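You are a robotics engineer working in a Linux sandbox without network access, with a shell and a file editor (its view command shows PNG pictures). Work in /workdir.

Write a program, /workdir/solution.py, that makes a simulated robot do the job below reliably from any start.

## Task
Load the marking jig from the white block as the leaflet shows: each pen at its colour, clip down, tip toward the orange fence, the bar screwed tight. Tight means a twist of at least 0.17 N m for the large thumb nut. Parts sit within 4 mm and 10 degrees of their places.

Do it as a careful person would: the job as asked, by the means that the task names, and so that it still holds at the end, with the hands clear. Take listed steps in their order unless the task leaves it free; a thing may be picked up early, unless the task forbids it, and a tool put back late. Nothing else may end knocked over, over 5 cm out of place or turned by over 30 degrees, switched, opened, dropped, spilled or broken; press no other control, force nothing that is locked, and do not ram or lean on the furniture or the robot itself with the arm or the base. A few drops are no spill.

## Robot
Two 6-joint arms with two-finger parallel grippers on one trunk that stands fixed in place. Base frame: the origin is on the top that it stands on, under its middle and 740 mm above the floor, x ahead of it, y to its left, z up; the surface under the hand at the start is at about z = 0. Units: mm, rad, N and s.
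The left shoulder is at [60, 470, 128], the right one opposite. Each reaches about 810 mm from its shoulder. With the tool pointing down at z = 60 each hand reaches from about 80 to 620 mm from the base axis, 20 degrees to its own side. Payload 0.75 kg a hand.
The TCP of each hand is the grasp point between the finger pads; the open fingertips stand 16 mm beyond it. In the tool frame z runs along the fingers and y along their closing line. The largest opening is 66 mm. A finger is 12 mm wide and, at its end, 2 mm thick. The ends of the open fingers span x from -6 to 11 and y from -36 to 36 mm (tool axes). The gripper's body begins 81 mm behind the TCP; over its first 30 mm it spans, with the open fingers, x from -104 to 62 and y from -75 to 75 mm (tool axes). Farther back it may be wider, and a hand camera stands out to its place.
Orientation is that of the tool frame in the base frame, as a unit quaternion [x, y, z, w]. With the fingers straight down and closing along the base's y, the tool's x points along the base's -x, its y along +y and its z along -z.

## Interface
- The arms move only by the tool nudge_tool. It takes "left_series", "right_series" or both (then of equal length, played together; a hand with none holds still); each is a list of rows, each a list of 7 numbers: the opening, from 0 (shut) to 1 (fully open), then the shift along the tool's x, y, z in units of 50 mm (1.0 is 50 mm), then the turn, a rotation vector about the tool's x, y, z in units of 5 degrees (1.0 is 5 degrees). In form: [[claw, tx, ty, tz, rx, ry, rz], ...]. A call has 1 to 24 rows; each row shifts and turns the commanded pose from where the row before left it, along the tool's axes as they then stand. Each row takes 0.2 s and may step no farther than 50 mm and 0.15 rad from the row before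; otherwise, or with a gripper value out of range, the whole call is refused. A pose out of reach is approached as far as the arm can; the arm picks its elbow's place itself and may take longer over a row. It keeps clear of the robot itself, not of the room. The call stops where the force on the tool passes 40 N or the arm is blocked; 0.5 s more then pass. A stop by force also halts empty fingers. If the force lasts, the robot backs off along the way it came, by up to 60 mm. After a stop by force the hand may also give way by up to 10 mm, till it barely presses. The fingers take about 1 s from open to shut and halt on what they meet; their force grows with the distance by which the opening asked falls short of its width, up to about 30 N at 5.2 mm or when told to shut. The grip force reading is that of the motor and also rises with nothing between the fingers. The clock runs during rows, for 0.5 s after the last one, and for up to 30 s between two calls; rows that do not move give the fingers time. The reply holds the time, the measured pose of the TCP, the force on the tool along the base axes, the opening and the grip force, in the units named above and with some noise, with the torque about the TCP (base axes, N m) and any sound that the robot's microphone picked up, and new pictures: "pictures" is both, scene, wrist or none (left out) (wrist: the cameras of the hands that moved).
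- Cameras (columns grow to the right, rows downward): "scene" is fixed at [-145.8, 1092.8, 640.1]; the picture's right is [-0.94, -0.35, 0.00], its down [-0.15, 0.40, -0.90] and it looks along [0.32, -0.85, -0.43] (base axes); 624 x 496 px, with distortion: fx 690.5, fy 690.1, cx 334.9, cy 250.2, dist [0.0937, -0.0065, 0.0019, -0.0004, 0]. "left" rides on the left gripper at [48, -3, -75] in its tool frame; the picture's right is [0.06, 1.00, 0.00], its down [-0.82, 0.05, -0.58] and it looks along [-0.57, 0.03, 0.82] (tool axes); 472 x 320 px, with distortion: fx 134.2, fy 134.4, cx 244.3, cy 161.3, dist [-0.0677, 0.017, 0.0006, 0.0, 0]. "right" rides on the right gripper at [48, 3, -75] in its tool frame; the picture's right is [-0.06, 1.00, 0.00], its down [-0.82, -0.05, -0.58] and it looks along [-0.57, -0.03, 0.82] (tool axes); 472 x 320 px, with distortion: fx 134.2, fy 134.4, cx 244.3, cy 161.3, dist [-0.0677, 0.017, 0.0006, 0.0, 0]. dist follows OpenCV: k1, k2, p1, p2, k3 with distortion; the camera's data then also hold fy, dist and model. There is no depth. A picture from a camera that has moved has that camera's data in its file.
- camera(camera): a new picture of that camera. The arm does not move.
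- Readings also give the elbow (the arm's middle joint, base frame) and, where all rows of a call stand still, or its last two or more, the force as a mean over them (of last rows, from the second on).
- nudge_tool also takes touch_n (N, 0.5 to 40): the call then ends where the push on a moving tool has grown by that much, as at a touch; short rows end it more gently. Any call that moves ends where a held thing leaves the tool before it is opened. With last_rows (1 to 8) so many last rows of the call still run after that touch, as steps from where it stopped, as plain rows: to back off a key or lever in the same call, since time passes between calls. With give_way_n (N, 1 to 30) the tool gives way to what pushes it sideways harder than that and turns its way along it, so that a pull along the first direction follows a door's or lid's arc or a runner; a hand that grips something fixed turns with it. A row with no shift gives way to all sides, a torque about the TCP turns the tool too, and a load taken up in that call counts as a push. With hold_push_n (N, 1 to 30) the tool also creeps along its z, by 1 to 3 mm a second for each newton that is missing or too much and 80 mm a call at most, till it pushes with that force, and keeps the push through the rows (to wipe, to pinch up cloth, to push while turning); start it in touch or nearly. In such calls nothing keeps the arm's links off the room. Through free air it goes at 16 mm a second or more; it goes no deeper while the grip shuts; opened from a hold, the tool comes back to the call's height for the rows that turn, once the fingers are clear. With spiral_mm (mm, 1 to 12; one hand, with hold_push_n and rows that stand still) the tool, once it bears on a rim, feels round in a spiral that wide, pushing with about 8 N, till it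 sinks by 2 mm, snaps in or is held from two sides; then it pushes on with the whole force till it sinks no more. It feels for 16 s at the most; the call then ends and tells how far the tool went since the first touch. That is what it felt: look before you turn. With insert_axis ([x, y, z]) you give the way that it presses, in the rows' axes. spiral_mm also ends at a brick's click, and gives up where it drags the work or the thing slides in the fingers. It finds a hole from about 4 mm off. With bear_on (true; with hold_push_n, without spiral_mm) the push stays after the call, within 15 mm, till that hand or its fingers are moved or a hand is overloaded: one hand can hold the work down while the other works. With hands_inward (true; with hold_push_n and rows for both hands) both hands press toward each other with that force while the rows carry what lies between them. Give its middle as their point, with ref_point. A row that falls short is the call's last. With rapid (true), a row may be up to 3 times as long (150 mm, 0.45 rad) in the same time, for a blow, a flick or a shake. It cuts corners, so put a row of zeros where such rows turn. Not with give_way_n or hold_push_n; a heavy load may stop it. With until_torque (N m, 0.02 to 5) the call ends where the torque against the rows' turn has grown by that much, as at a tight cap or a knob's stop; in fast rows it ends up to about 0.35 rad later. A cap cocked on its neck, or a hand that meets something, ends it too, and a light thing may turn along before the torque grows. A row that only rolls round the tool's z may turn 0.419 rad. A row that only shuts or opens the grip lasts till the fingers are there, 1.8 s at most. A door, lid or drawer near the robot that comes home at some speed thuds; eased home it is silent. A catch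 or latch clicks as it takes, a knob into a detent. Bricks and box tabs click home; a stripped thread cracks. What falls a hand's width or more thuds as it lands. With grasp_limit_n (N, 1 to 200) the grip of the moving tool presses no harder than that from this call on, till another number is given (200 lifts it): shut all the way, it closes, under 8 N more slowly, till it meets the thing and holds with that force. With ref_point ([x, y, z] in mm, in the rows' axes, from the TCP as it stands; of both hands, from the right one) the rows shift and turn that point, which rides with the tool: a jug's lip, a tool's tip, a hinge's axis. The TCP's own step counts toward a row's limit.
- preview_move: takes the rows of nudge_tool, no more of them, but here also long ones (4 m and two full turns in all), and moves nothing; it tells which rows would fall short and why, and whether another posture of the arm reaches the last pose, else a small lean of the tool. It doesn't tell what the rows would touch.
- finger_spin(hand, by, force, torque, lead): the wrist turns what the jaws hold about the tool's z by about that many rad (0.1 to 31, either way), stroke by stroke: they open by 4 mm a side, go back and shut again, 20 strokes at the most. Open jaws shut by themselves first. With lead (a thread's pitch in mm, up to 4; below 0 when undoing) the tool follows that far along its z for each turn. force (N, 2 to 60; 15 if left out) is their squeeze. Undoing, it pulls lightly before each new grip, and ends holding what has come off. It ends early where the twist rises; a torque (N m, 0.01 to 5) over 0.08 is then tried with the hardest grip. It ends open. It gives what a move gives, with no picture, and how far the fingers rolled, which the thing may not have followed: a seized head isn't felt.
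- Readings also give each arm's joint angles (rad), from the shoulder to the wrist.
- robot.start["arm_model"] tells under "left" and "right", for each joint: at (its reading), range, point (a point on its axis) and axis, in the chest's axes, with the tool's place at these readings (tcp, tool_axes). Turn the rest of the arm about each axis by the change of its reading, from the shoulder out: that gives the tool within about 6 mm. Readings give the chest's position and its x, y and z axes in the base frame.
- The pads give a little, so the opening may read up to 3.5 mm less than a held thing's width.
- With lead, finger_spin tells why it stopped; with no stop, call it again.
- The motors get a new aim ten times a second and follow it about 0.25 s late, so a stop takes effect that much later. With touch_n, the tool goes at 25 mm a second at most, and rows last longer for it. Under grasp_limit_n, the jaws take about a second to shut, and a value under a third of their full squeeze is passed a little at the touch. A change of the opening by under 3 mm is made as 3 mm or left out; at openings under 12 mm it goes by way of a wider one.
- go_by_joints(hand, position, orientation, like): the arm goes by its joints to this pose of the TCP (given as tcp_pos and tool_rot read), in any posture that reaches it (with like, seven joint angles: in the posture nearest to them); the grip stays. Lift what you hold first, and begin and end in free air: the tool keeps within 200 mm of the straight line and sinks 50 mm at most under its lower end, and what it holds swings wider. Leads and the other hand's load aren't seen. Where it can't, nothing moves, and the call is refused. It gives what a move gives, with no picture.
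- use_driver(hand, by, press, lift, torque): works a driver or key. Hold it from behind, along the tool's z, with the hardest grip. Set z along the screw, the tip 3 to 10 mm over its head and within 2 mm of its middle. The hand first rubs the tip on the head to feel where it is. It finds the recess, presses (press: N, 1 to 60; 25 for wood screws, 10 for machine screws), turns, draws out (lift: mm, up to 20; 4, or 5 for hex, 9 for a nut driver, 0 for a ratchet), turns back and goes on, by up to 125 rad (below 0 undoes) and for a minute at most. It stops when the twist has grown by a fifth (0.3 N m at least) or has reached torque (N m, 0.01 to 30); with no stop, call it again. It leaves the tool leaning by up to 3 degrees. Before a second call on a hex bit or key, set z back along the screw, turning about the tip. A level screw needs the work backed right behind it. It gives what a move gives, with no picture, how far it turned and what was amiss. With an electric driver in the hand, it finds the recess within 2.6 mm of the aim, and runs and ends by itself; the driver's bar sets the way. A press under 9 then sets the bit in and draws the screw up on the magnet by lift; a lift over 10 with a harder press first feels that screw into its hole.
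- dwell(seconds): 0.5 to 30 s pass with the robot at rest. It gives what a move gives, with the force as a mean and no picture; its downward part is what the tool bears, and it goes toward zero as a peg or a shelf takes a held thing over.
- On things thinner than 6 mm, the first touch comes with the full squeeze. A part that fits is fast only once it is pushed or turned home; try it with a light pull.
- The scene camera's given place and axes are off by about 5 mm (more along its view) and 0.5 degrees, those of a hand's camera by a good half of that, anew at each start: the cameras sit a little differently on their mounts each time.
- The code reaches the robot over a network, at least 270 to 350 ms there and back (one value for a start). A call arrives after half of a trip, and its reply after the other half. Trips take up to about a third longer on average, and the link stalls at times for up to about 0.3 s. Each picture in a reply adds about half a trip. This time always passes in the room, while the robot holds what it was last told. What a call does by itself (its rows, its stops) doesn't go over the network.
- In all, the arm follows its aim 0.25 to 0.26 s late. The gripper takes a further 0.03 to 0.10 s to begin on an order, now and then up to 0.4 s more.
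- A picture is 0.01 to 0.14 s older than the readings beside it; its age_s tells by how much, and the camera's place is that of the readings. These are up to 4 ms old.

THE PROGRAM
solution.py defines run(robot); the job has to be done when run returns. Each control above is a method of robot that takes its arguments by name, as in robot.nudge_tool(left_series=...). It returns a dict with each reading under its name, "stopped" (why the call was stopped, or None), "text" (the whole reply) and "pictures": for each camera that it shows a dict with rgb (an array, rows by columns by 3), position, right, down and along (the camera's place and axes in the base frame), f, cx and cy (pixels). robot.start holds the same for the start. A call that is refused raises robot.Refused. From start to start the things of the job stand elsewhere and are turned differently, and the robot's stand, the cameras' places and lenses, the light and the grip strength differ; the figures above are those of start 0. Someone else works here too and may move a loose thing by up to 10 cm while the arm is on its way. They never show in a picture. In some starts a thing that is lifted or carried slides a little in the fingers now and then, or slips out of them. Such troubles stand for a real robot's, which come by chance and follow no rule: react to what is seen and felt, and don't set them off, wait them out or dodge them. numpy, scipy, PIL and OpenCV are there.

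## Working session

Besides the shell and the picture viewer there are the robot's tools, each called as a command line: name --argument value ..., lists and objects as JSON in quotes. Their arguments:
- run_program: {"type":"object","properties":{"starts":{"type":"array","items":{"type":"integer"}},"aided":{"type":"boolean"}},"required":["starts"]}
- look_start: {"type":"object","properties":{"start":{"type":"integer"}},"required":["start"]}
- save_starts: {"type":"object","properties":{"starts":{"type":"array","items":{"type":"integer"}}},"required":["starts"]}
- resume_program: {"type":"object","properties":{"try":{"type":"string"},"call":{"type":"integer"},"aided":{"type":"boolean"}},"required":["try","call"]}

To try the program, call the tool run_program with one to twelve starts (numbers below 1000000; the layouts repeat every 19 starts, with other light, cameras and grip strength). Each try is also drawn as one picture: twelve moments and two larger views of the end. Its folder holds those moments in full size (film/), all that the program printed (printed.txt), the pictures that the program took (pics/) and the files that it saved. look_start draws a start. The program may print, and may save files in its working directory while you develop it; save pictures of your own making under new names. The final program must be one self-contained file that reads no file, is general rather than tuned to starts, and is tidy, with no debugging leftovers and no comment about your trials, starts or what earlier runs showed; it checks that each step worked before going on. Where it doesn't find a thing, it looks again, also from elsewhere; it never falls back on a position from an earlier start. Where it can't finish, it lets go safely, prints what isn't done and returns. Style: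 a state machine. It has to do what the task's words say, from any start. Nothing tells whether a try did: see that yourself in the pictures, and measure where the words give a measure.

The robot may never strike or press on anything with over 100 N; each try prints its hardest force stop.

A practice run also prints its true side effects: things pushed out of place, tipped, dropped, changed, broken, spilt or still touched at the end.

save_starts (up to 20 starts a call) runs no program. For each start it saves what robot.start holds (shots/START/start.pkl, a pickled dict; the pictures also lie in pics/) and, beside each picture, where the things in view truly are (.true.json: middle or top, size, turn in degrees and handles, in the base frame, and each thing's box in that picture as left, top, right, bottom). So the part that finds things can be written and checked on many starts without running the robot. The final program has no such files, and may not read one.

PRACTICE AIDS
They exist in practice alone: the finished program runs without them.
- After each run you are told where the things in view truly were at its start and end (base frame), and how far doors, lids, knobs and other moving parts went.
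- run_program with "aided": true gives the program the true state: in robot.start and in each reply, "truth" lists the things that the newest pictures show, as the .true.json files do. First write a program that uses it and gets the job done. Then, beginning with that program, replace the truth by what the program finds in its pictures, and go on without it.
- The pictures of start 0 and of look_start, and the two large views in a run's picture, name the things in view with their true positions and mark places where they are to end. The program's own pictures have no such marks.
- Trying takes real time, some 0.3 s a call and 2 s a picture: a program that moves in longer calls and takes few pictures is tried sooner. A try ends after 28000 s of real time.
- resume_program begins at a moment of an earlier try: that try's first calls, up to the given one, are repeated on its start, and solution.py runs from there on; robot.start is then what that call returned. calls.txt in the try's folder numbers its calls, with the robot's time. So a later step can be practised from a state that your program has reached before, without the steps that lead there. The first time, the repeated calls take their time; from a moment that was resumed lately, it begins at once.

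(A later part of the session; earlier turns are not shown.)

View /workdir/tmp/sheet0.png

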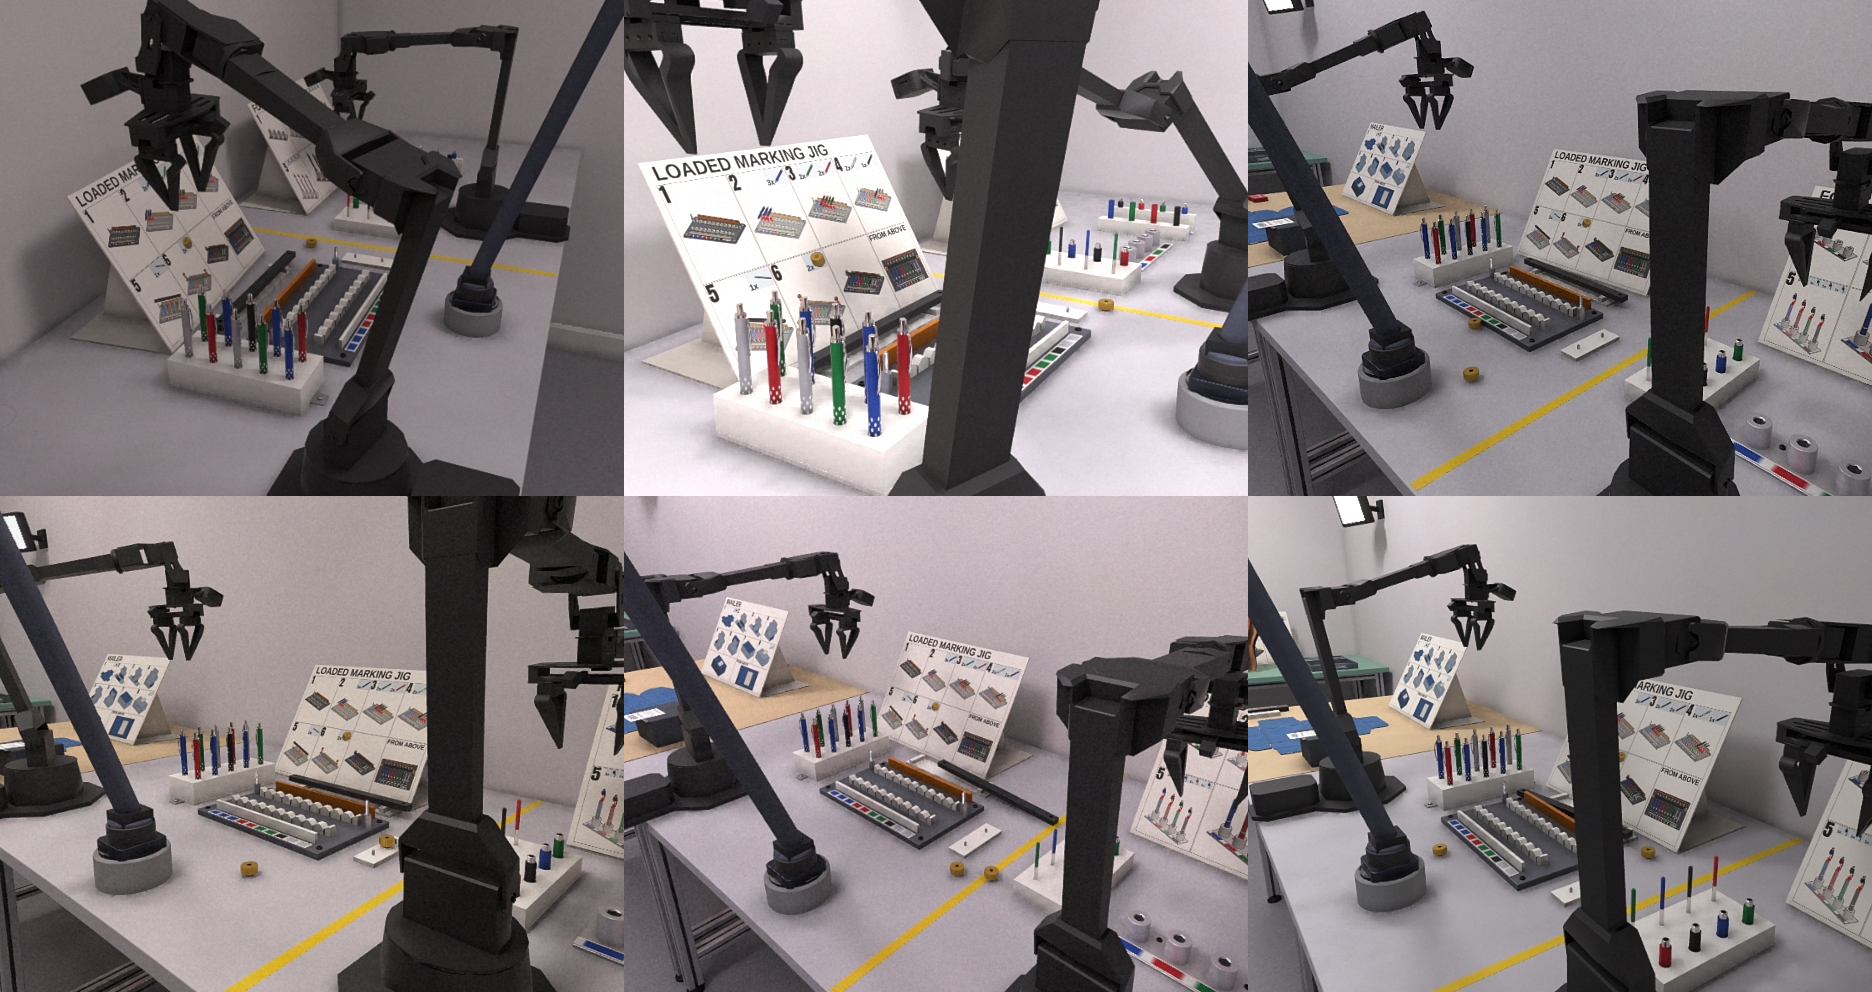

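View /workdir/tmp/sheet6.png

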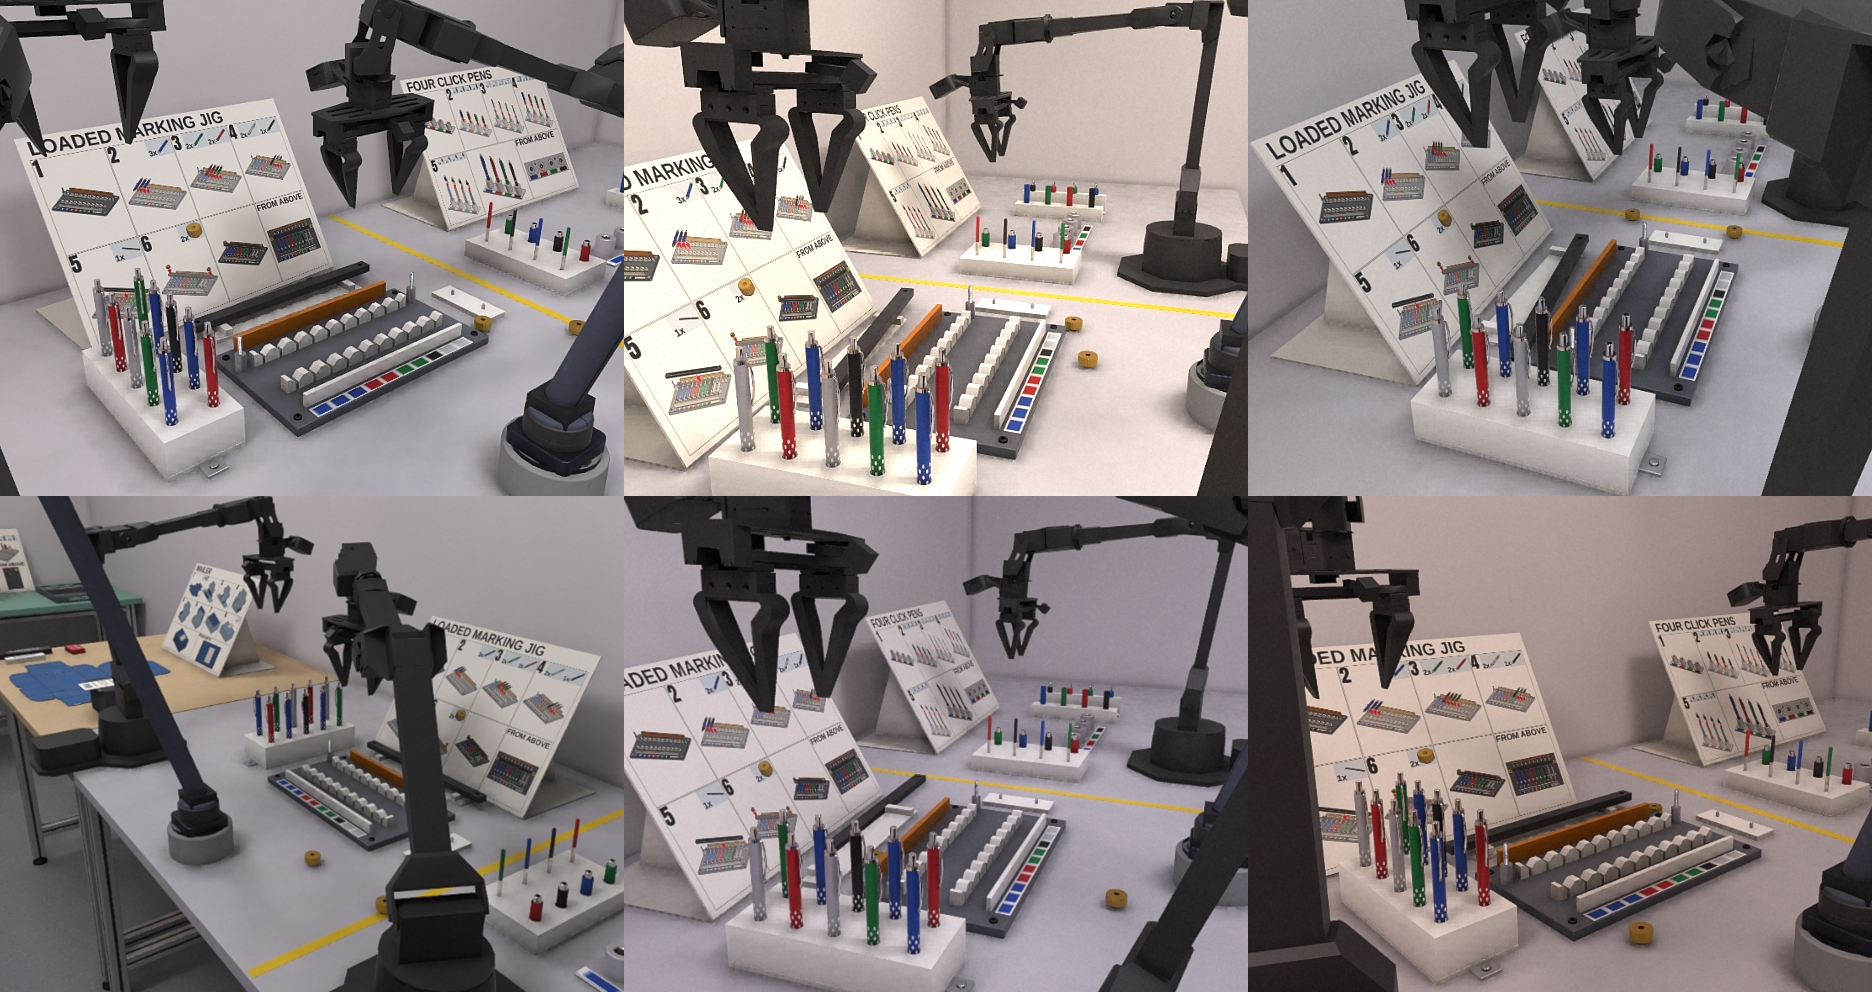

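View /workdir/tmp/sheet12.png

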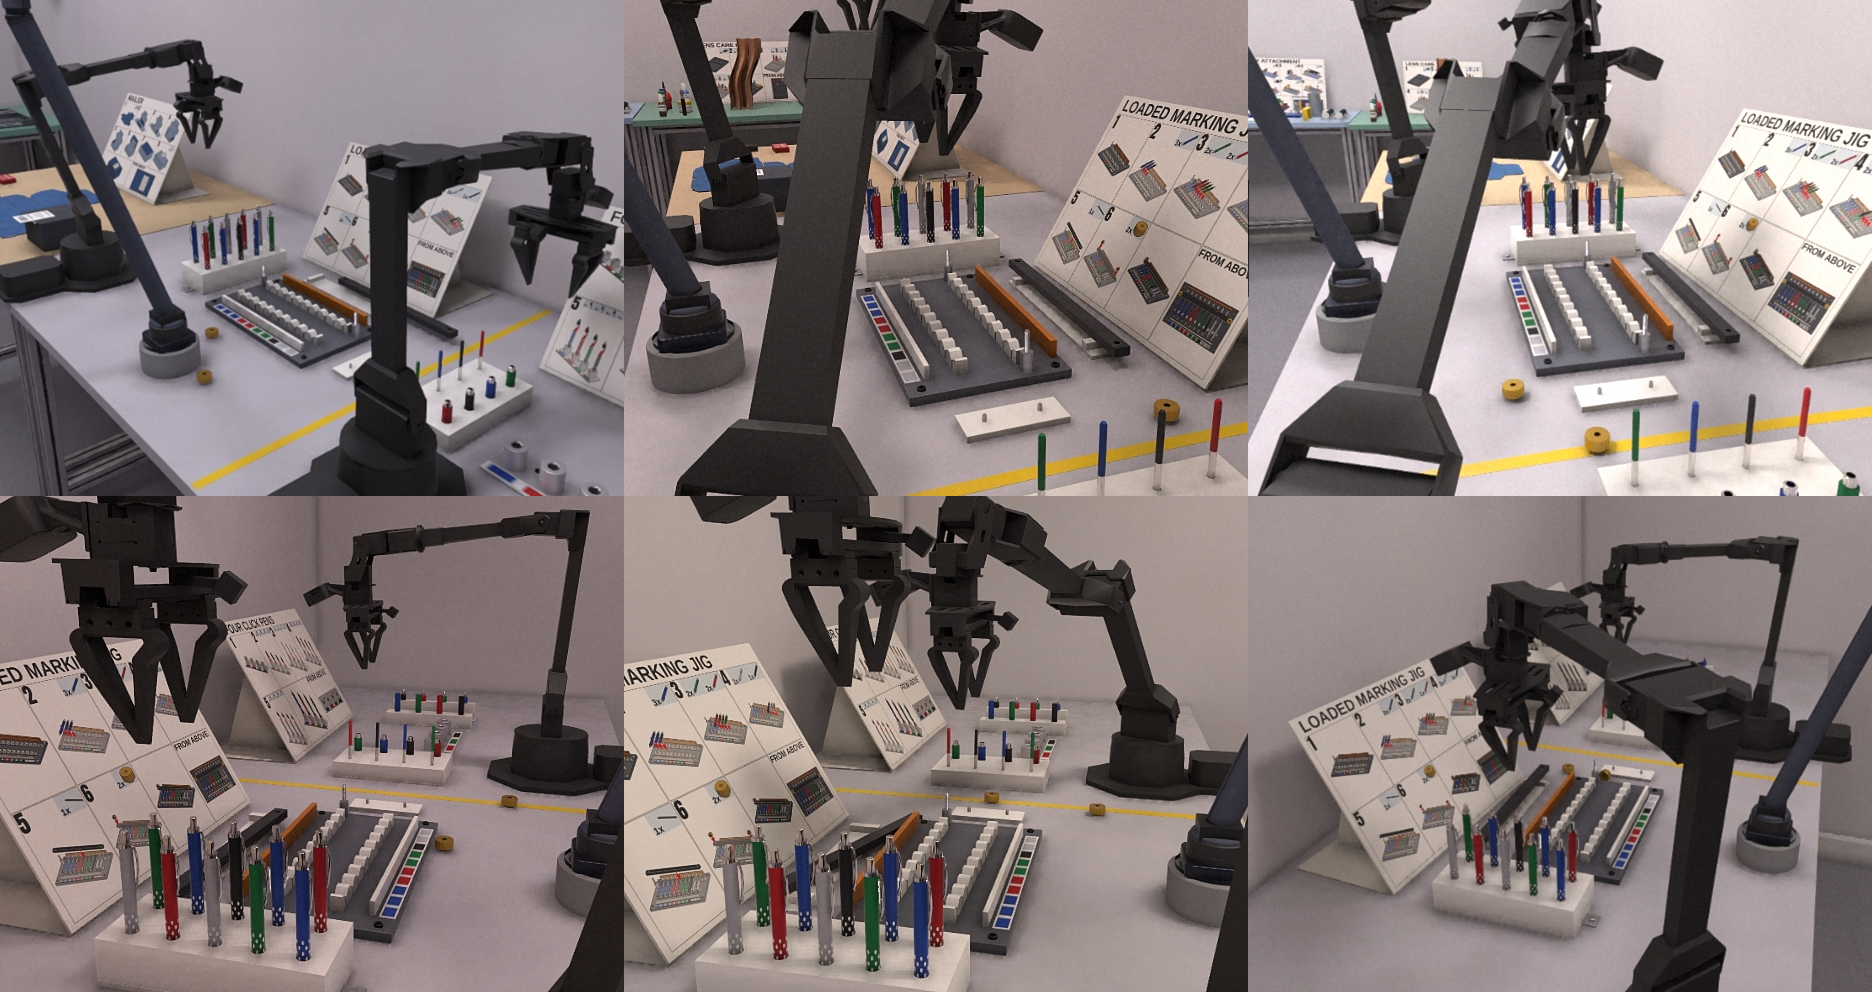

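```bash
cd /workdir; cat > tmp/crop.py <<'E'
import sys, cv2
src,x0,y0,x1,y1,k,out=sys.argv[1],*map(int,sys.argv[2:7]),sys.argv[7]
im=cv2.imread(src)[y0:y1,x0:x1]
cv2.imwrite(out,cv2.resize(im,None,fx=k,fy=k,interpolation=cv2.INTER_CUBIC))
E
python3 tmp/crop.py shots/6/pics/000_scene.png 0 90 500 490 3 tmp/a.png; python3 tmp/crop.py shots/7/pics/000_scene.png 60 260 480 496 4 tmp/b.png
```

```text
(no output)
```

View /workdir/tmp/a.png

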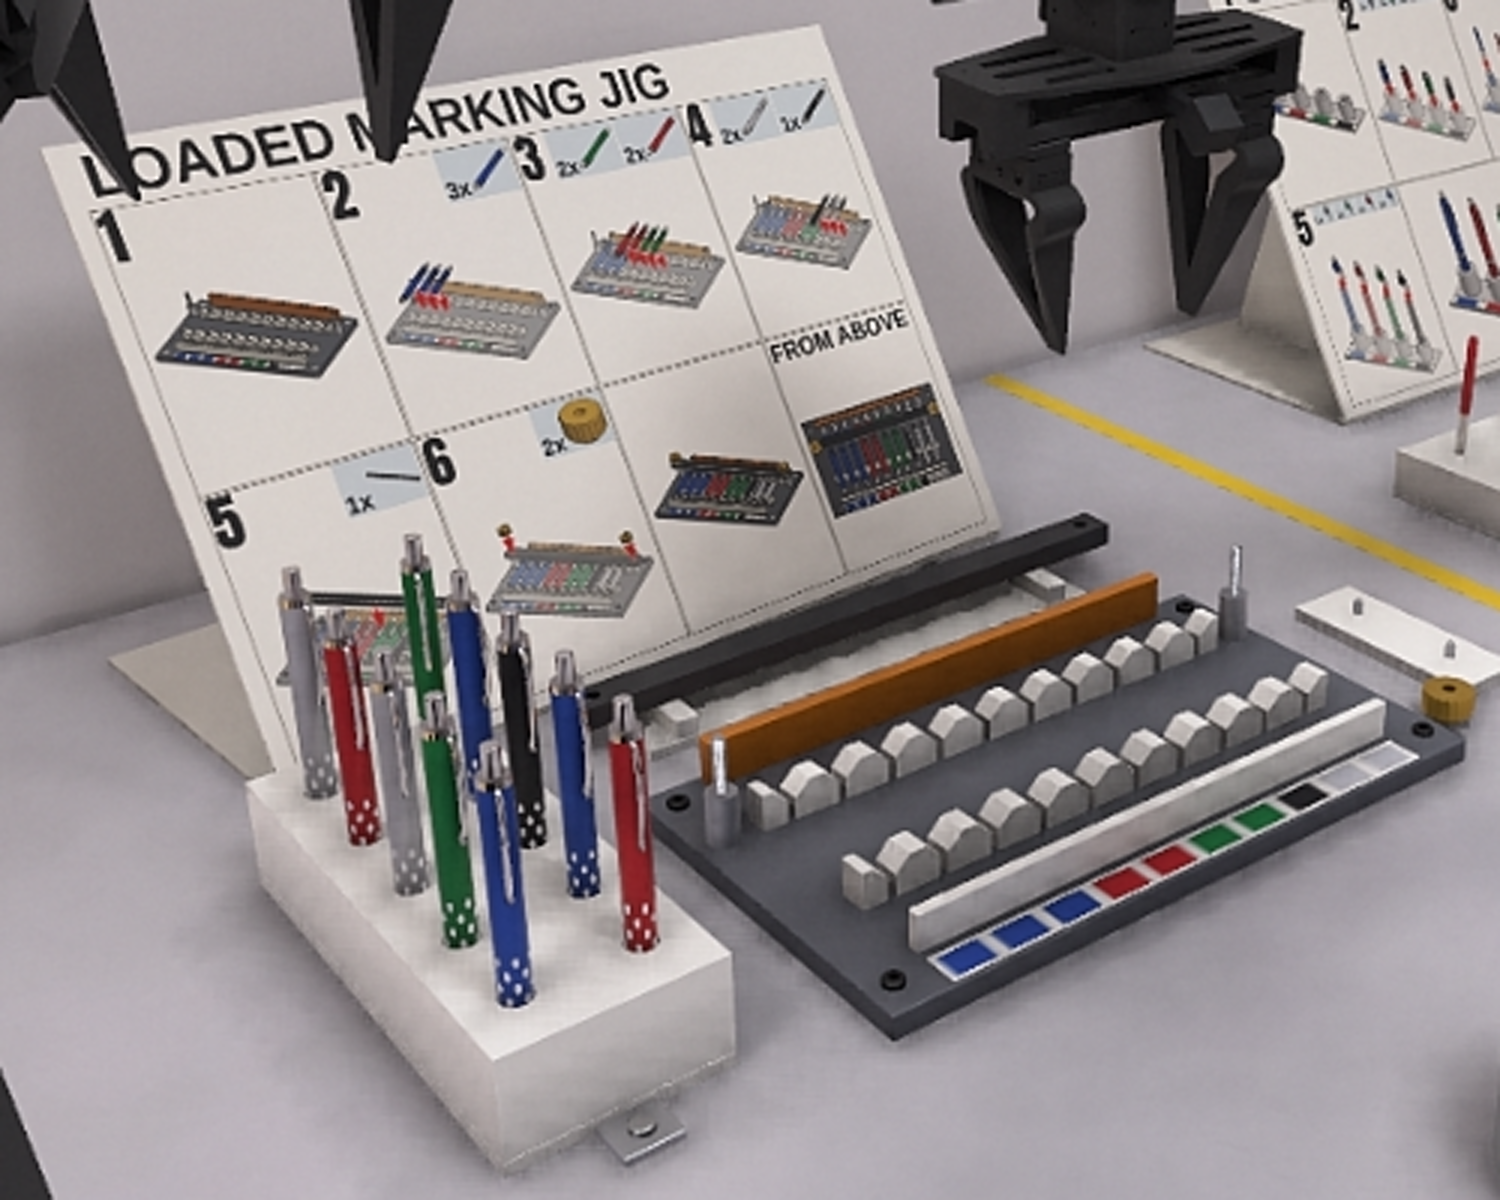

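View /workdir/tmp/b.png

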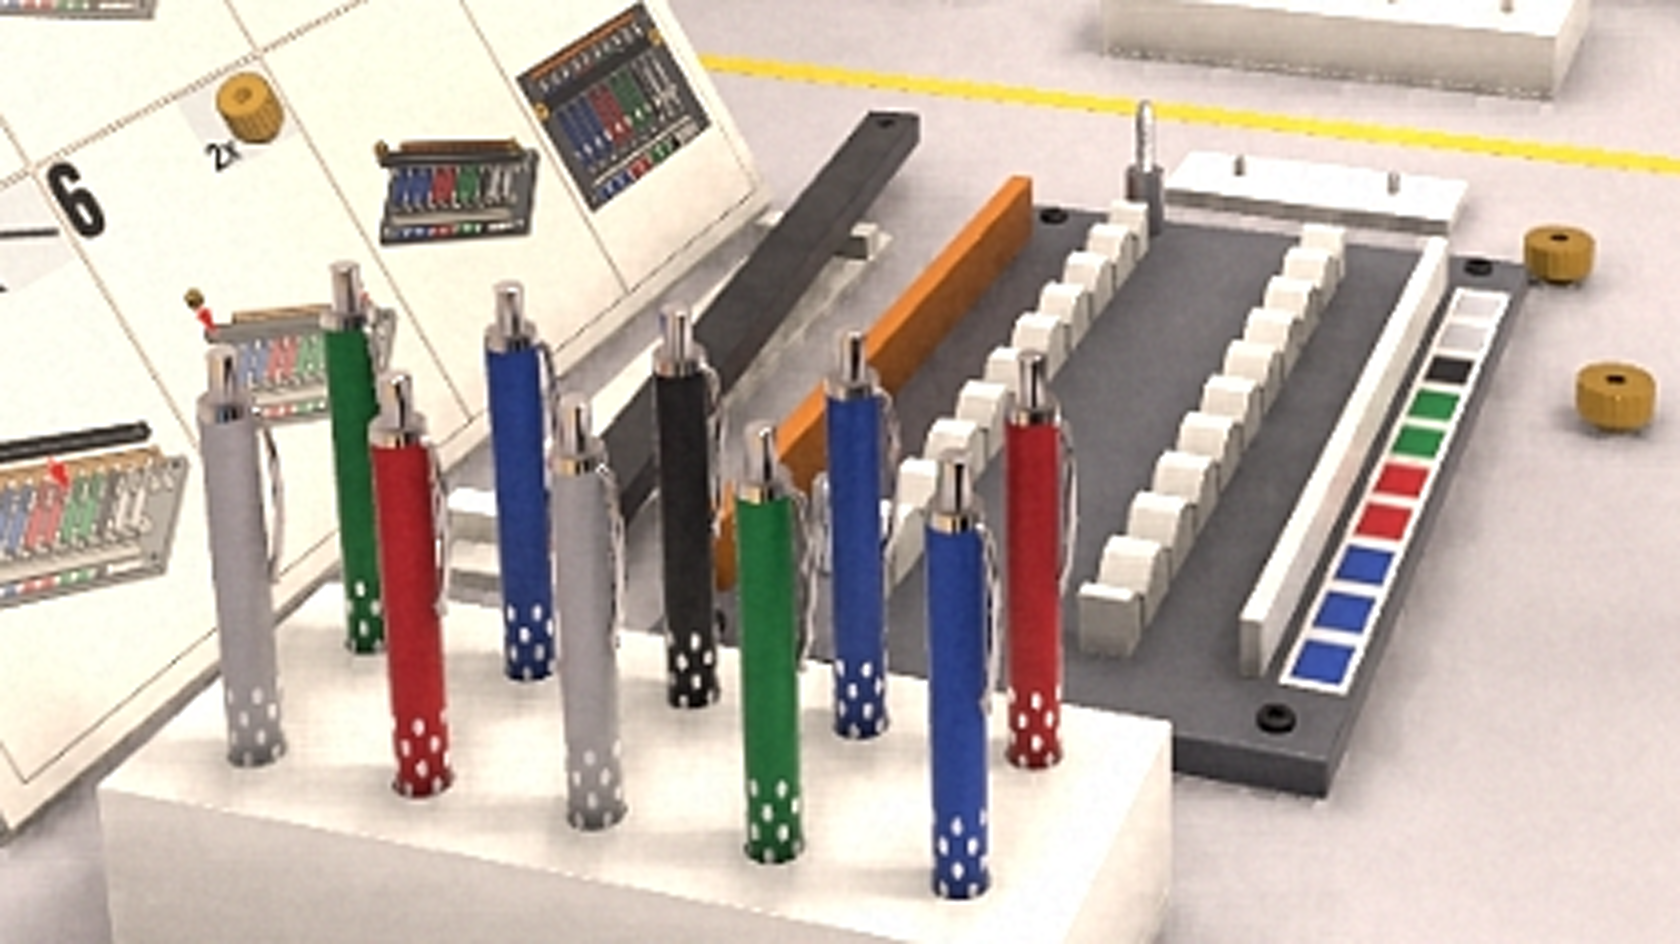

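```bash
cd /workdir; cat > solution.py <<'E'
import numpy as np, pickle
from scipy.spatial.transform import Rotation as Rot
DOWN=np.array([[-1.,0,0],[0,1,0],[0,0,-1]])
def ori(yaw=0,pitch=0):
    return Rot.from_euler('z',yaw,degrees=True).as_matrix()@Rot.from_euler('y',-pitch,degrees=True).as_matrix()@DOWN
LOG=[]
class Arm:
    def __init__(s,robot,h):
        s.r=robot;s.h=h;s.last=robot.start
        s.p=np.array(robot.start[h+'_tcp_pos']);s.R=Rot.from_quat(robot.start[h+'_tool_rot']).as_matrix();s.g=1.0
    def move(s,p,R,step=30,pic=None,**k):
        p=np.array(p,float)
        rv=Rot.from_matrix(s.R.T@R).as_rotvec()
        n=int(max(1,np.ceil(np.linalg.norm(p-s.p)/step),np.ceil(np.linalg.norm(rv)/0.13)))
        rows=[];Rc=s.R
        for i in range(n):
            rows.append([s.g,*(Rc.T@(p-s.p)/n/50),*(rv/n/np.radians(5))])
            Rc=Rc@Rot.from_rotvec(rv/n).as_matrix()
        rows.append([s.g,0,0,0,0,0,0]);rows.append([s.g,0,0,0,0,0,0])
        rows=[[float(x) for x in r] for r in rows]
        while rows:
            kk=dict(k)
            if pic and len(rows)<=24: kk['pictures']=pic
            o=s.r.nudge_tool(**{s.h+'_series':rows[:24]},**kk);rows=rows[24:]
        s.p=p;s.R=R;s.last=o
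        pm=np.array(o[s.h+'_tcp_pos']);Rm=Rot.from_quat(o[s.h+'_tool_rot']).as_matrix()
        print(s.h,'t',o['t'],'cmd',p,'err',(pm-p).round(1),'rot',np.degrees(Rot.from_matrix(Rm@R.T).as_rotvec()).round(1),'F',o[s.h+'_ft_force'],o['stopped'],o[s.h+'_joint angles'])
        LOG.append((s.h,p,R,o))
        return o
def run(robot):
    L=Arm(robot,'left');Rr=Arm(robot,'right')
    Rr.move([330,-330,260],ori())
    for i in range(3): L.move(L.p,L.R)
    print(L.last['text'])
    L.move([300,255,260],ori(),pic='both')
    L.move([250,255,200],ori(),pic='wrist')
    L.move([300,255,180],ori(),pic='wrist')
    L.move([360,255,180],ori(),pic='wrist')
    L.move([420,255,180],ori(),pic='wrist')
    L.move([340,255,200],ori(0,-30),pic='both')
    L.move([340,255,200],ori(0,-45),pic='both')
    L.move([340,255,240],ori(0,0))
    L.move([340,60,220],ori(0,0),pic='wrist')
    L.move([340,0,150],ori(0,0),pic='both')
    L.move([340,60,90],ori(0,0),pic='wrist')
    L.move([300,60,70],ori(0,0),pic='wrist')
    L.move([380,60,80],ori(0,0),pic='wrist')
    L.move([300,40,100],ori(0,45),pic='both')
    L.move([300,40,70],ori(0,45),pic='wrist')
    L.g=0.3
    L.move([300,-40,70],ori(0,45),pic='both')
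    L.g=0.0
    L.move([300,-110,70],ori(0,45),pic='both')
    L.g=1.0
    L.move([300,-60,100],ori(-60,20),pic='both')
    L.move([330,20,80],ori(-90,10),pic='both')
    L.move([330,60,240],ori(0,0))
    L.move([330,350,260],ori(0,0))
    Rr.move([330,-150,200],ori(),pic='both')
    Rr.move([330,-100,120],ori(),pic='wrist')
    Rr.move([330,-60,80],ori(),pic='wrist')
    Rr.move([380,-100,90],ori(),pic='wrist')
    Rr.move([400,-150,90],ori(60),pic='both')
    Rr.move([400,0,120],ori(90),pic='both')
    Rr.move([400,0,120],ori(0),pic='both')
    pickle.dump(LOG,open('log.pkl','wb'))
E
```

```text
(no output)
```

run_program --starts '[6]' --aided true

```text
start 6: the program ran to its end; ended at 76 s after 32 calls; force stops 0; side effects: none; picture: runs/003_start6/film.png
truly, at the start (base frame, mm): thick pen middle [301.0, 231.0, 76.0], turned 8.0 degrees; thick pen middle [259.0, 280.0, 76.0], turned -14.0 degrees; thick pen middle [385.0, 230.0, 76.0], turned 20.0 degrees; thick pen middle [385.0, 279.0, 76.0], turned 0.0 degrees; thick pen middle [259.0, 231.0, 76.0], turned -6.0 degrees; thick pen middle [301.0, 279.0, 76.0], turned 12.0 degrees; thick pen middle [427.0, 232.0, 76.0], turned -18.0 degrees; thick pen middle [343.0, 231.0, 76.0], turned 5.0 degrees; thick pen middle [427.0, 278.0, 76.0], turned 16.0 degrees; thick pen middle [343.0, 279.0, 76.0], turned -9.0 degrees; clamp bar middle [467.0, -4.0, 22.0], turned -89.0 degrees; large thumb nut middle [152.0, -278.0, 8.0], turned 91.0 degrees; large thumb nut middle [241.0, -184.0, 8.0], turned -145.0 degrees; leaflet middle [609.0, 71.0, 133.0], turned -85.0 degrees; ink refill middle [304.0, -386.0, 52.0], turned -90.0 degrees; ink refill middle [254.0, -386.0, 52.0],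 turned -90.0 degrees
truly, at the end (base frame, mm): thick pen middle [301.0, 231.0, 76.0], turned 8.0 degrees; thick pen middle [259.0, 280.0, 76.0], turned -14.0 degrees; thick pen middle [385.0, 230.0, 76.0], turned 20.0 degrees; thick pen middle [385.0, 279.0, 76.0], turned 0.0 degrees; thick pen middle [259.0, 231.0, 76.0], turned -6.0 degrees; thick pen middle [301.0, 279.0, 76.0], turned 12.0 degrees; thick pen middle [427.0, 232.0, 76.0], turned -18.0 degrees; thick pen middle [343.0, 231.0, 76.0], turned 5.0 degrees; thick pen middle [427.0, 278.0, 76.0], turned 16.0 degrees; thick pen middle [343.0, 279.0, 76.0], turned -9.0 degrees; clamp bar middle [467.0, -4.0, 22.0], turned -89.0 degrees; large thumb nut middle [152.0, -278.0, 8.0], turned 91.0 degrees; large thumb nut middle [241.0, -184.0, 8.0], turned -145.0 degrees; leaflet middle [609.0, 71.0, 133.0], turned -85.0 degrees; ink refill middle [404.0, -386.0, 52.0], turned -90.0 degrees; ink refill middle [354.0, -386.0, 52.0], turned -90.0 degrees
3   1.5 -15. ] rot [1.8 1.  0.1] F [6.0, -9.0, -0.7] None [1.038, 0.518, 0.0, 1.408, 0.0, 1.251, 1.038]
left t 35.3 cmd [380.  60.  80.] err [-2.8  0.3 -1.9] rot [0.3 0.1 0. ] F [-7.8, 9.3, -1.7] None [0.913, 0.63, 0.0, 1.131, -0.002, 1.386, 0.913]
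left t 38.0 cmd [300.  40. 100.] err [  0.4  -1.9 -13.3] rot [1.4 0.3 0.1] F [2.3, -7.0, -2.1] None [1.346, 0.449, 0.0, 1.623, -0.89, 1.089, 1.778]
left t 39.8 cmd [300.  40.  70.] err [ 0.5 -2.5  3.5] rot [-0.4 -0.2  0.3] F [0.9, -2.0, 2.4] None [1.346, 0.463, 0.0, 1.655, -0.927, 1.045, 1.854]
left t 41.8 cmd [300. -40.  70.] err [ 0.3  0.4 -0.8] rot [ 0.4 -0.2 -0.2] F [-1.3, 10.2, 0.1] None [1.381, 0.707, 0.0, 1.232, -0.852, 1.187, 1.703]
left t 43.9 cmd [ 300. -110.   70.] err [ 2.1 -0.4 -3.2] rot [ 0.5 -0.4 -0. ] F [-2.3, 17.3, -0.8] None [1.4, 1.056, 0.0, 0.571, -0.789, 1.415, 1.484]
left t 47.2 cmd [300. -60. 100.] err [ -2.9   1.8 -25.7] rot [ 2.7  0.8 -0.1] F [-0.9, 0.9, -4.9] None [1.164, 0.644, 0.0, 1.154, -0.054, 1.047, 0.134]
left t 49.8 cmd [330.  20.  80.] err [  0.2  -2.  -18.1] rot [ 1.5  0.7 -0.1] F [6.9, -9.6, -1.0] None [0.998, 0.586, 0.0, 1.274, 0.098, 1.166, -0.607]
left t 53.9 cmd [330.  60. 240.] err [-2.8 -0.4 -0.8] rot [ 0.1 -0.2 -0.5] F [-7.4, 10.8, -5.2] None [0.995, 0.518, 0.0, 0.782, -0.003, 1.84, 0.986]
left t 57.1 cmd [330. 350. 260.] err [ 4.6 -2.3 -4. ] rot [0.1 0.6 0.1] F [5.8, -3.4, 2.3] None [0.417, -0.185, 0.0, 1.684, 0.003, 1.653, 0.419]
right t 59.7 cmd [ 330. -150.  200.] err [-2.8 -3.5  2.7] rot [ 0.2  0.2 -0.2] F [-4.7, -5.4, -2.5] None [0.867, 0.187, 0.0, 1.415, 0.007, 1.539, 0.869]
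right t 62.0 cmd [ 330. -100.  120.] err [ 0.6 -2.2  5.5] rot [ 0.5  0.  -0.2] F [-2.6, -3.7, 0.6] None [0.934, 0.361, 0.0, 1.419, 0.005, 1.354, 0.937]
right t 63.8 cmd [330. -60.  80.] err [-0.7 -2.3  3.5] rot [ 0.   0.2 -0.3] F [-4.6, -8.3, -1.4] None [0.986, 0.513, 0.0, 1.318, 0.003, 1.312, 0.988]
right t 65.8 cmd [ 380. -100.   90.] err [-3.3  0.5 -6.1] rot [-0.3  0.6  0.1] F [-3.9, -1.7, -2.6] None [0.862, 0.515, 0.0, 1.312, 0.005, 1.326, 0.859]
right t 68.9 cmd [ 400. -150.   90.] err [-2.   0.8 -9.5] rot [-0.4  1.2  0.1] F [7.0, 6.2, 0.4] None [0.756, 0.452, 0.0, 1.428, 0.009, 1.283, -0.297]
right t 71.3 cmd [400.   0. 120.] err [ 1.9 -9.6  1.8] rot [ 0.3  0.2 -1.8] F [-4.9, -7.5, -1.0] None [0.93, 0.993, 0.0, 0.307, 0.005, 1.84, -0.607]
right t 75.5 cmd [400.   0. 120.] err [  0.6  -8.7 -13.9] rot [-0.8  0.9 -1.3] F [6.2, 7.2, 1.4] None [0.934, 1.007, 0.0, 0.337, 0.005, 1.82, 0.953]
```

```bash
cd /workdir; ls runs/003_start6 runs/003_start6/pics | head -120; head -40 runs/003_start6/printed.txt; head -5 runs/003_start6/calls.txt | cut -c1-300
```

```text
runs/003_start6:
calls.txt
film
film.png
log.pkl
pics
printed.txt
solution.py

runs/003_start6/pics:
000_left.json
000_left.png
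000_right.json
000_right.png
000_scene.json
000_scene.png
006_left.json
006_left.png
006_scene.json
006_scene.png
007_left.json
007_left.png
008_left.json
008_left.png
009_left.json
009_left.png
011_left.json
011_left.png
012_left.json
012_left.png
012_scene.json
012_scene.png
013_left.json
013_left.png
013_scene.json
013_scene.png
015_left.json
015_left.png
017_left.json
017_left.png
017_scene.json
017_scene.png
018_left.json
018_left.png
019_left.json
019_left.png
020_left.json
020_left.png
022_left.json
022_left.png
022_scene.json
022_scene.png
023_left.json
023_left.png
024_left.json
024_left.png
024_scene.json
024_scene.png
025_left.json
025_left.png
025_scene.json
025_scene.png
026_left.json
026_left.png
026_scene.json
026_scene.png
027_left.json
027_left.png
027_scene.json
027_scene.png
031_right.json
031_right.png
031_scene.json
031_scene.png
032_right.json
032_right.png
033_right.json
033_right.png
034_right.json
034_right.png
036_right.json
036_right.png
036_scene.json
036_scene.png
037_right.json
037_right.png
037_scene.json
037_scene.png
038_right.json
038_right.png
038_scene.json
038_scene.png
right t 3.3 cmd [ 330. -330.  260.] err [ 1.6  0.1 -2.5] rot [ 0.5  0.5 -0.2] F [5.7, 4.3, 3.3] None [0.468, -0.173, 0.0, 1.665, 0.012, 1.653, 0.471]
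left t 4.7 cmd [268.7 320.6 355.9] err [0.  0.  0.1] rot [-0.   0.1  0. ] F [-1.0, 1.5, -2.0] None [0.62, -0.246, 0.0, 1.398, 0.003, 2.0, 0.62]
left t 6.1 cmd [268.7 320.6 355.9] err [0.  0.  0.1] rot [-0.   0.1  0. ] F [-0.1, 0.6, -1.2] None [0.62, -0.246, 0.0, 1.398, 0.003, 2.0, 0.62]
left t 7.5 cmd [268.7 320.6 355.9] err [0.  0.  0.1] rot [-0.   0.1  0. ] F [-0.3, -0.2, -1.0] None [0.62, -0.246, 0.0, 1.398, 0.003, 2.0, 0.62]
t: 7.5
left_tcp_pos: [268.7, 320.6, 356.0]
left_tool_rot: [0.0, 1.0, 0.002, -0.004]
left_ft_force: [-0.3, -0.2, -1.0]
left_mean force: [-0.55, 0.35, -0.96]
left_torque: [-0.06, -0.08, -0.04]
left_gripper_width: 66.0
left_grasp_force: 0.0
left_joint angles: [0.62, -0.246, 0.0, 1.398, 0.003, 2.0, 0.62]
left_elbow: [47.1, 478.9, 432.9]
right_tcp_pos: [330.9, -330.8, 257.2]
right_tool_rot: [0.002, 1.0, 0.004, -0.005]
right_ft_force: [5.4, 2.4, 2.2]
right_mean force: [4.74, 2.72, 1.77]
right_torque: [-0.01, -0.06, -0.03]
right_gripper_width: 66.0
right_grasp_force: 0.0
right_joint angles: [0.468, -0.175, 0.0, 1.669, 0.012, 1.655, 0.471]
right_elbow: [66.0, -467.0, 434.0]
left joints allow a turn about the tool's z of: [3.665, -2.443]
chest position: [-0.1, 0.0, 128.2]
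chest axes: [[1.0, 0.0, 0.0], [0.0, 1.0, 0.0], [0.0, 0.0, 1.0]]
left t 9.7 cmd [300. 255. 260.] err [0.9 1.1 5.8] rot [-0.3 -0.3  0. ] F [1.0, 0.0, 3.5] None [0.724, -0.122, 0.0, 1.587, 0.003, 1.67, 0.723]
left t 11.9 cmd [250. 255. 200.] err [ 1.6 -2.8 -2.8] rot [0.8 0.9 0. ] F [5.1, -4.3, 3.3] None [0.846, -0.208, 0.0, 1.902, 0.003, 1.468, 0.845]
left t 13.6 cmd [300. 255. 180.] err [-5.2  1.4 -0.2] rot [ 0.3  0.5 -0.1] F [-5.9, 4.1, -2.5] None [0.737, -0.117, 0.0, 1.866, 0.003, 1.401, 0.733]
left t 15.4 cmd [360. 255. 180.] err [-2.8 -0.5 -0.5] rot [ 0.   0.2 -0.1] F [-6.2, 3.0, -3.5] None [0.627, 0.04, 0.0, 1.686, 0.002, 1.421, 0.625]
left t 17.2 cmd [420. 255. 180.] err [-3.5 -0.2  0.2] rot [ 0.   0.2 -0.1] F [-6.5, 3.8, -2.5] None [0.543, 0.202, 0.0, 1.468, 0.002, 1.475, 0.539]
left t 19.6 cmd [340. 255. 200.] err [-1.4 -0.4  0. ] rot [-0.1  0.  -0.2] F [-6.5, 2.8, -1.6] None [0.518, 0.269, 0.0, 1.398, 0.267, 1.93, 0.55]
left t 21.7 cmd [340. 255. 200.] err [-1.4  0.   0.9] rot [ 0.1  0.  -0.1] F [-8.2, 4.6, -2.6] None [0.475, 0.412, 0.0, 1.285, 0.391, 2.14, 0.564]
left t 24.6 cmd [340. 255. 240.] err [ 3.1 -1.8 -6.5] rot [0.7 1.3 0.1] F [6.9, -4.7, 2.7] None [0.653, 0.007, 0.0, 1.546, 0.003, 1.614, 0.653]
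left t 27.2 cmd [340.  60. 220.] err [-2.8  1.  -0.2] rot [0.3 0.1 0. ] F [-6.7, 11.7, -5.5] None [0.976, 0.524, 0.0, 0.841, 0.0, 1.782, 0.974]
left t 29.4 cmd [340.   0. 150.] err [-0.7  1.3 -0.5] rot [0.7 0.3 0. ] F [-7.7, 13.6, -3.9] None [1.033, 0.771, 0.0, 0.639, 0.0, 1.744, 1.033]
left t 31.5 cmd [340.  60.  90.] err [ -2.2  -1.8 -17.2] rot [1.8 1.1 0.1] F [6.6, -9.0, 0.4] None [0.977, 0.576, 0.0, 1.246, 0.0, 1.356, 0.977]
left t 33.3 cmd [300.  60.  70.] err [  1.3   1.5 -15. ] rot [1.8 1.  0.1] F [6.0, -9.0, -0.7] None [1.038, 0.518, 0.0, 1.408, 0.0, 1.251, 1.038]
left t 35.3 cmd [380.  60.  80.] err [-2.8  0.3 -1.9] rot [0.3 0.1 0. ] F [-7.8, 9.3, -1.7] None [0.913, 0.63, 0.0, 1.131, -0.002, 1.386, 0.913]
left t 38.0 cmd [300.  40. 100.] err [  0.4  -1.9 -13.3] rot [1.4 0.3 0.1] F [2.3, -7.0, -2.1] None [1.346, 0.449, 0.0, 1.623, -0.89, 1.089, 1.778]
1 3.3 s nudge_tool
2 4.7 s nudge_tool
3 6.1 s nudge_tool
4 7.5 s nudge_tool
5 9.7 s nudge_tool
```

View /workdir/runs/003_start6/film.png

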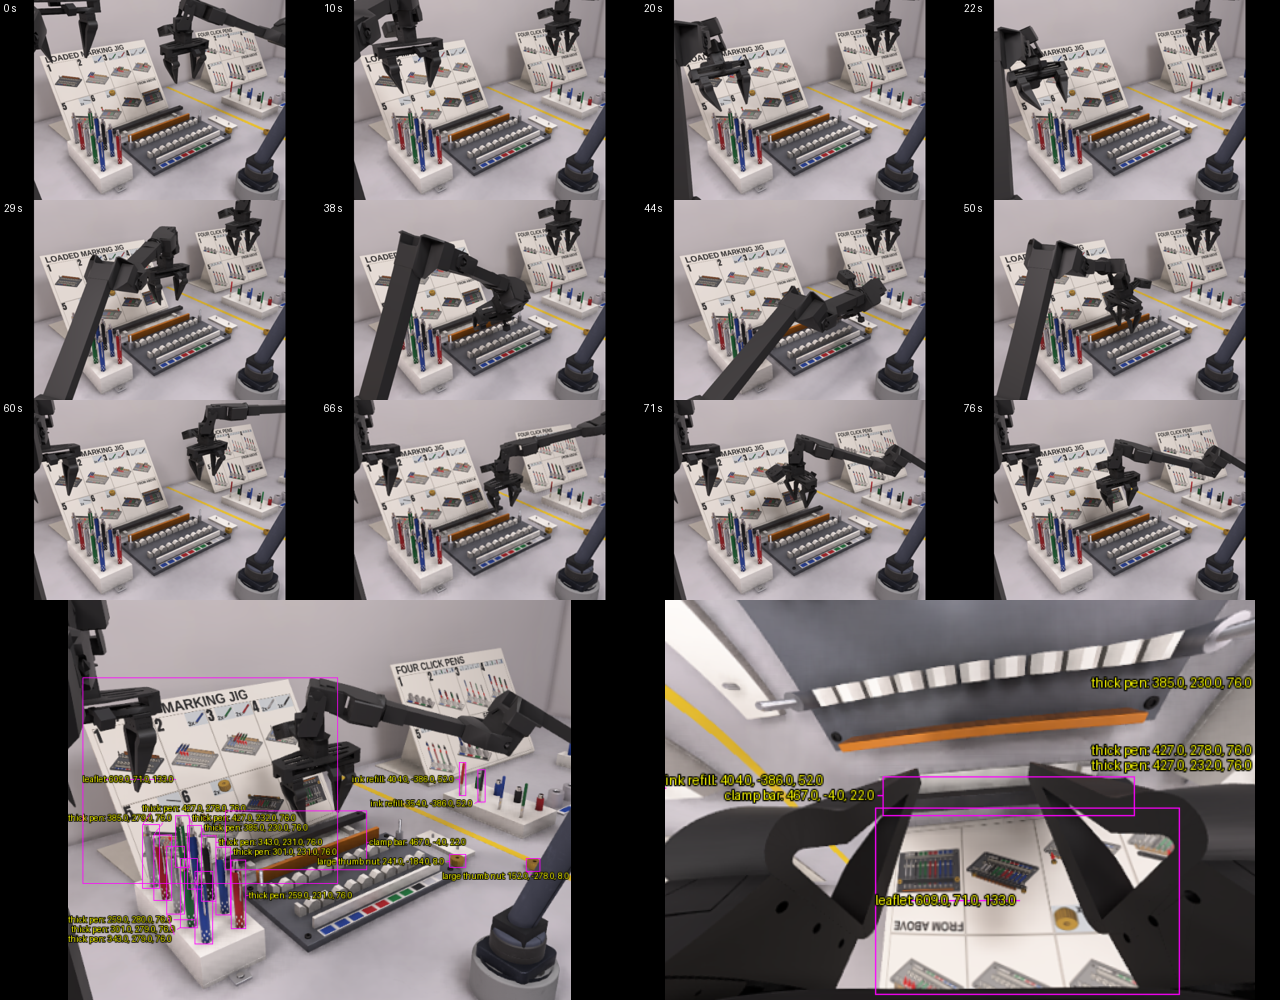

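```bash
cd /workdir; cat > tmp/mont.py <<'E'
import sys, cv2, numpy as np
# mont.py out scale cols files...
out,k,cols=sys.argv[1],float(sys.argv[2]),int(sys.argv[3])
ims=[]
for f in sys.argv[4:]:
    im=cv2.imread(f)
    im=cv2.resize(im,None,fx=k,fy=k,interpolation=cv2.INTER_CUBIC if k>=1 else cv2.INTER_AREA)
    cv2.putText(im,f.split('/')[-1][:-4],(4,im.shape[0]-6),0,0.5,(0,255,255),1)
    ims.append(im)
H=max(i.shape[0] for i in ims);W=max(i.shape[1] for i in ims)
ims=[np.pad(i,((0,H-i.shape[0]),(0,W-i.shape[1]),(0,0))) for i in ims]
while len(ims)%cols: ims.append(ims[0]*0)
cv2.imwrite(out,np.vstack([np.hstack(ims[i:i+cols]) for i in range(0,len(ims),cols)]))
E
P=runs/003_start6/pics; python3 tmp/mont.py tmp/a.png 1.3 3 $P/{006,007,008,009,011,012,013,015,017}_left.png; python3 tmp/mont.py tmp/b.png 1.3 3 $P/{018,019,020,022,023,024,025,026,027}_left.png
```

```text
(no output)
```

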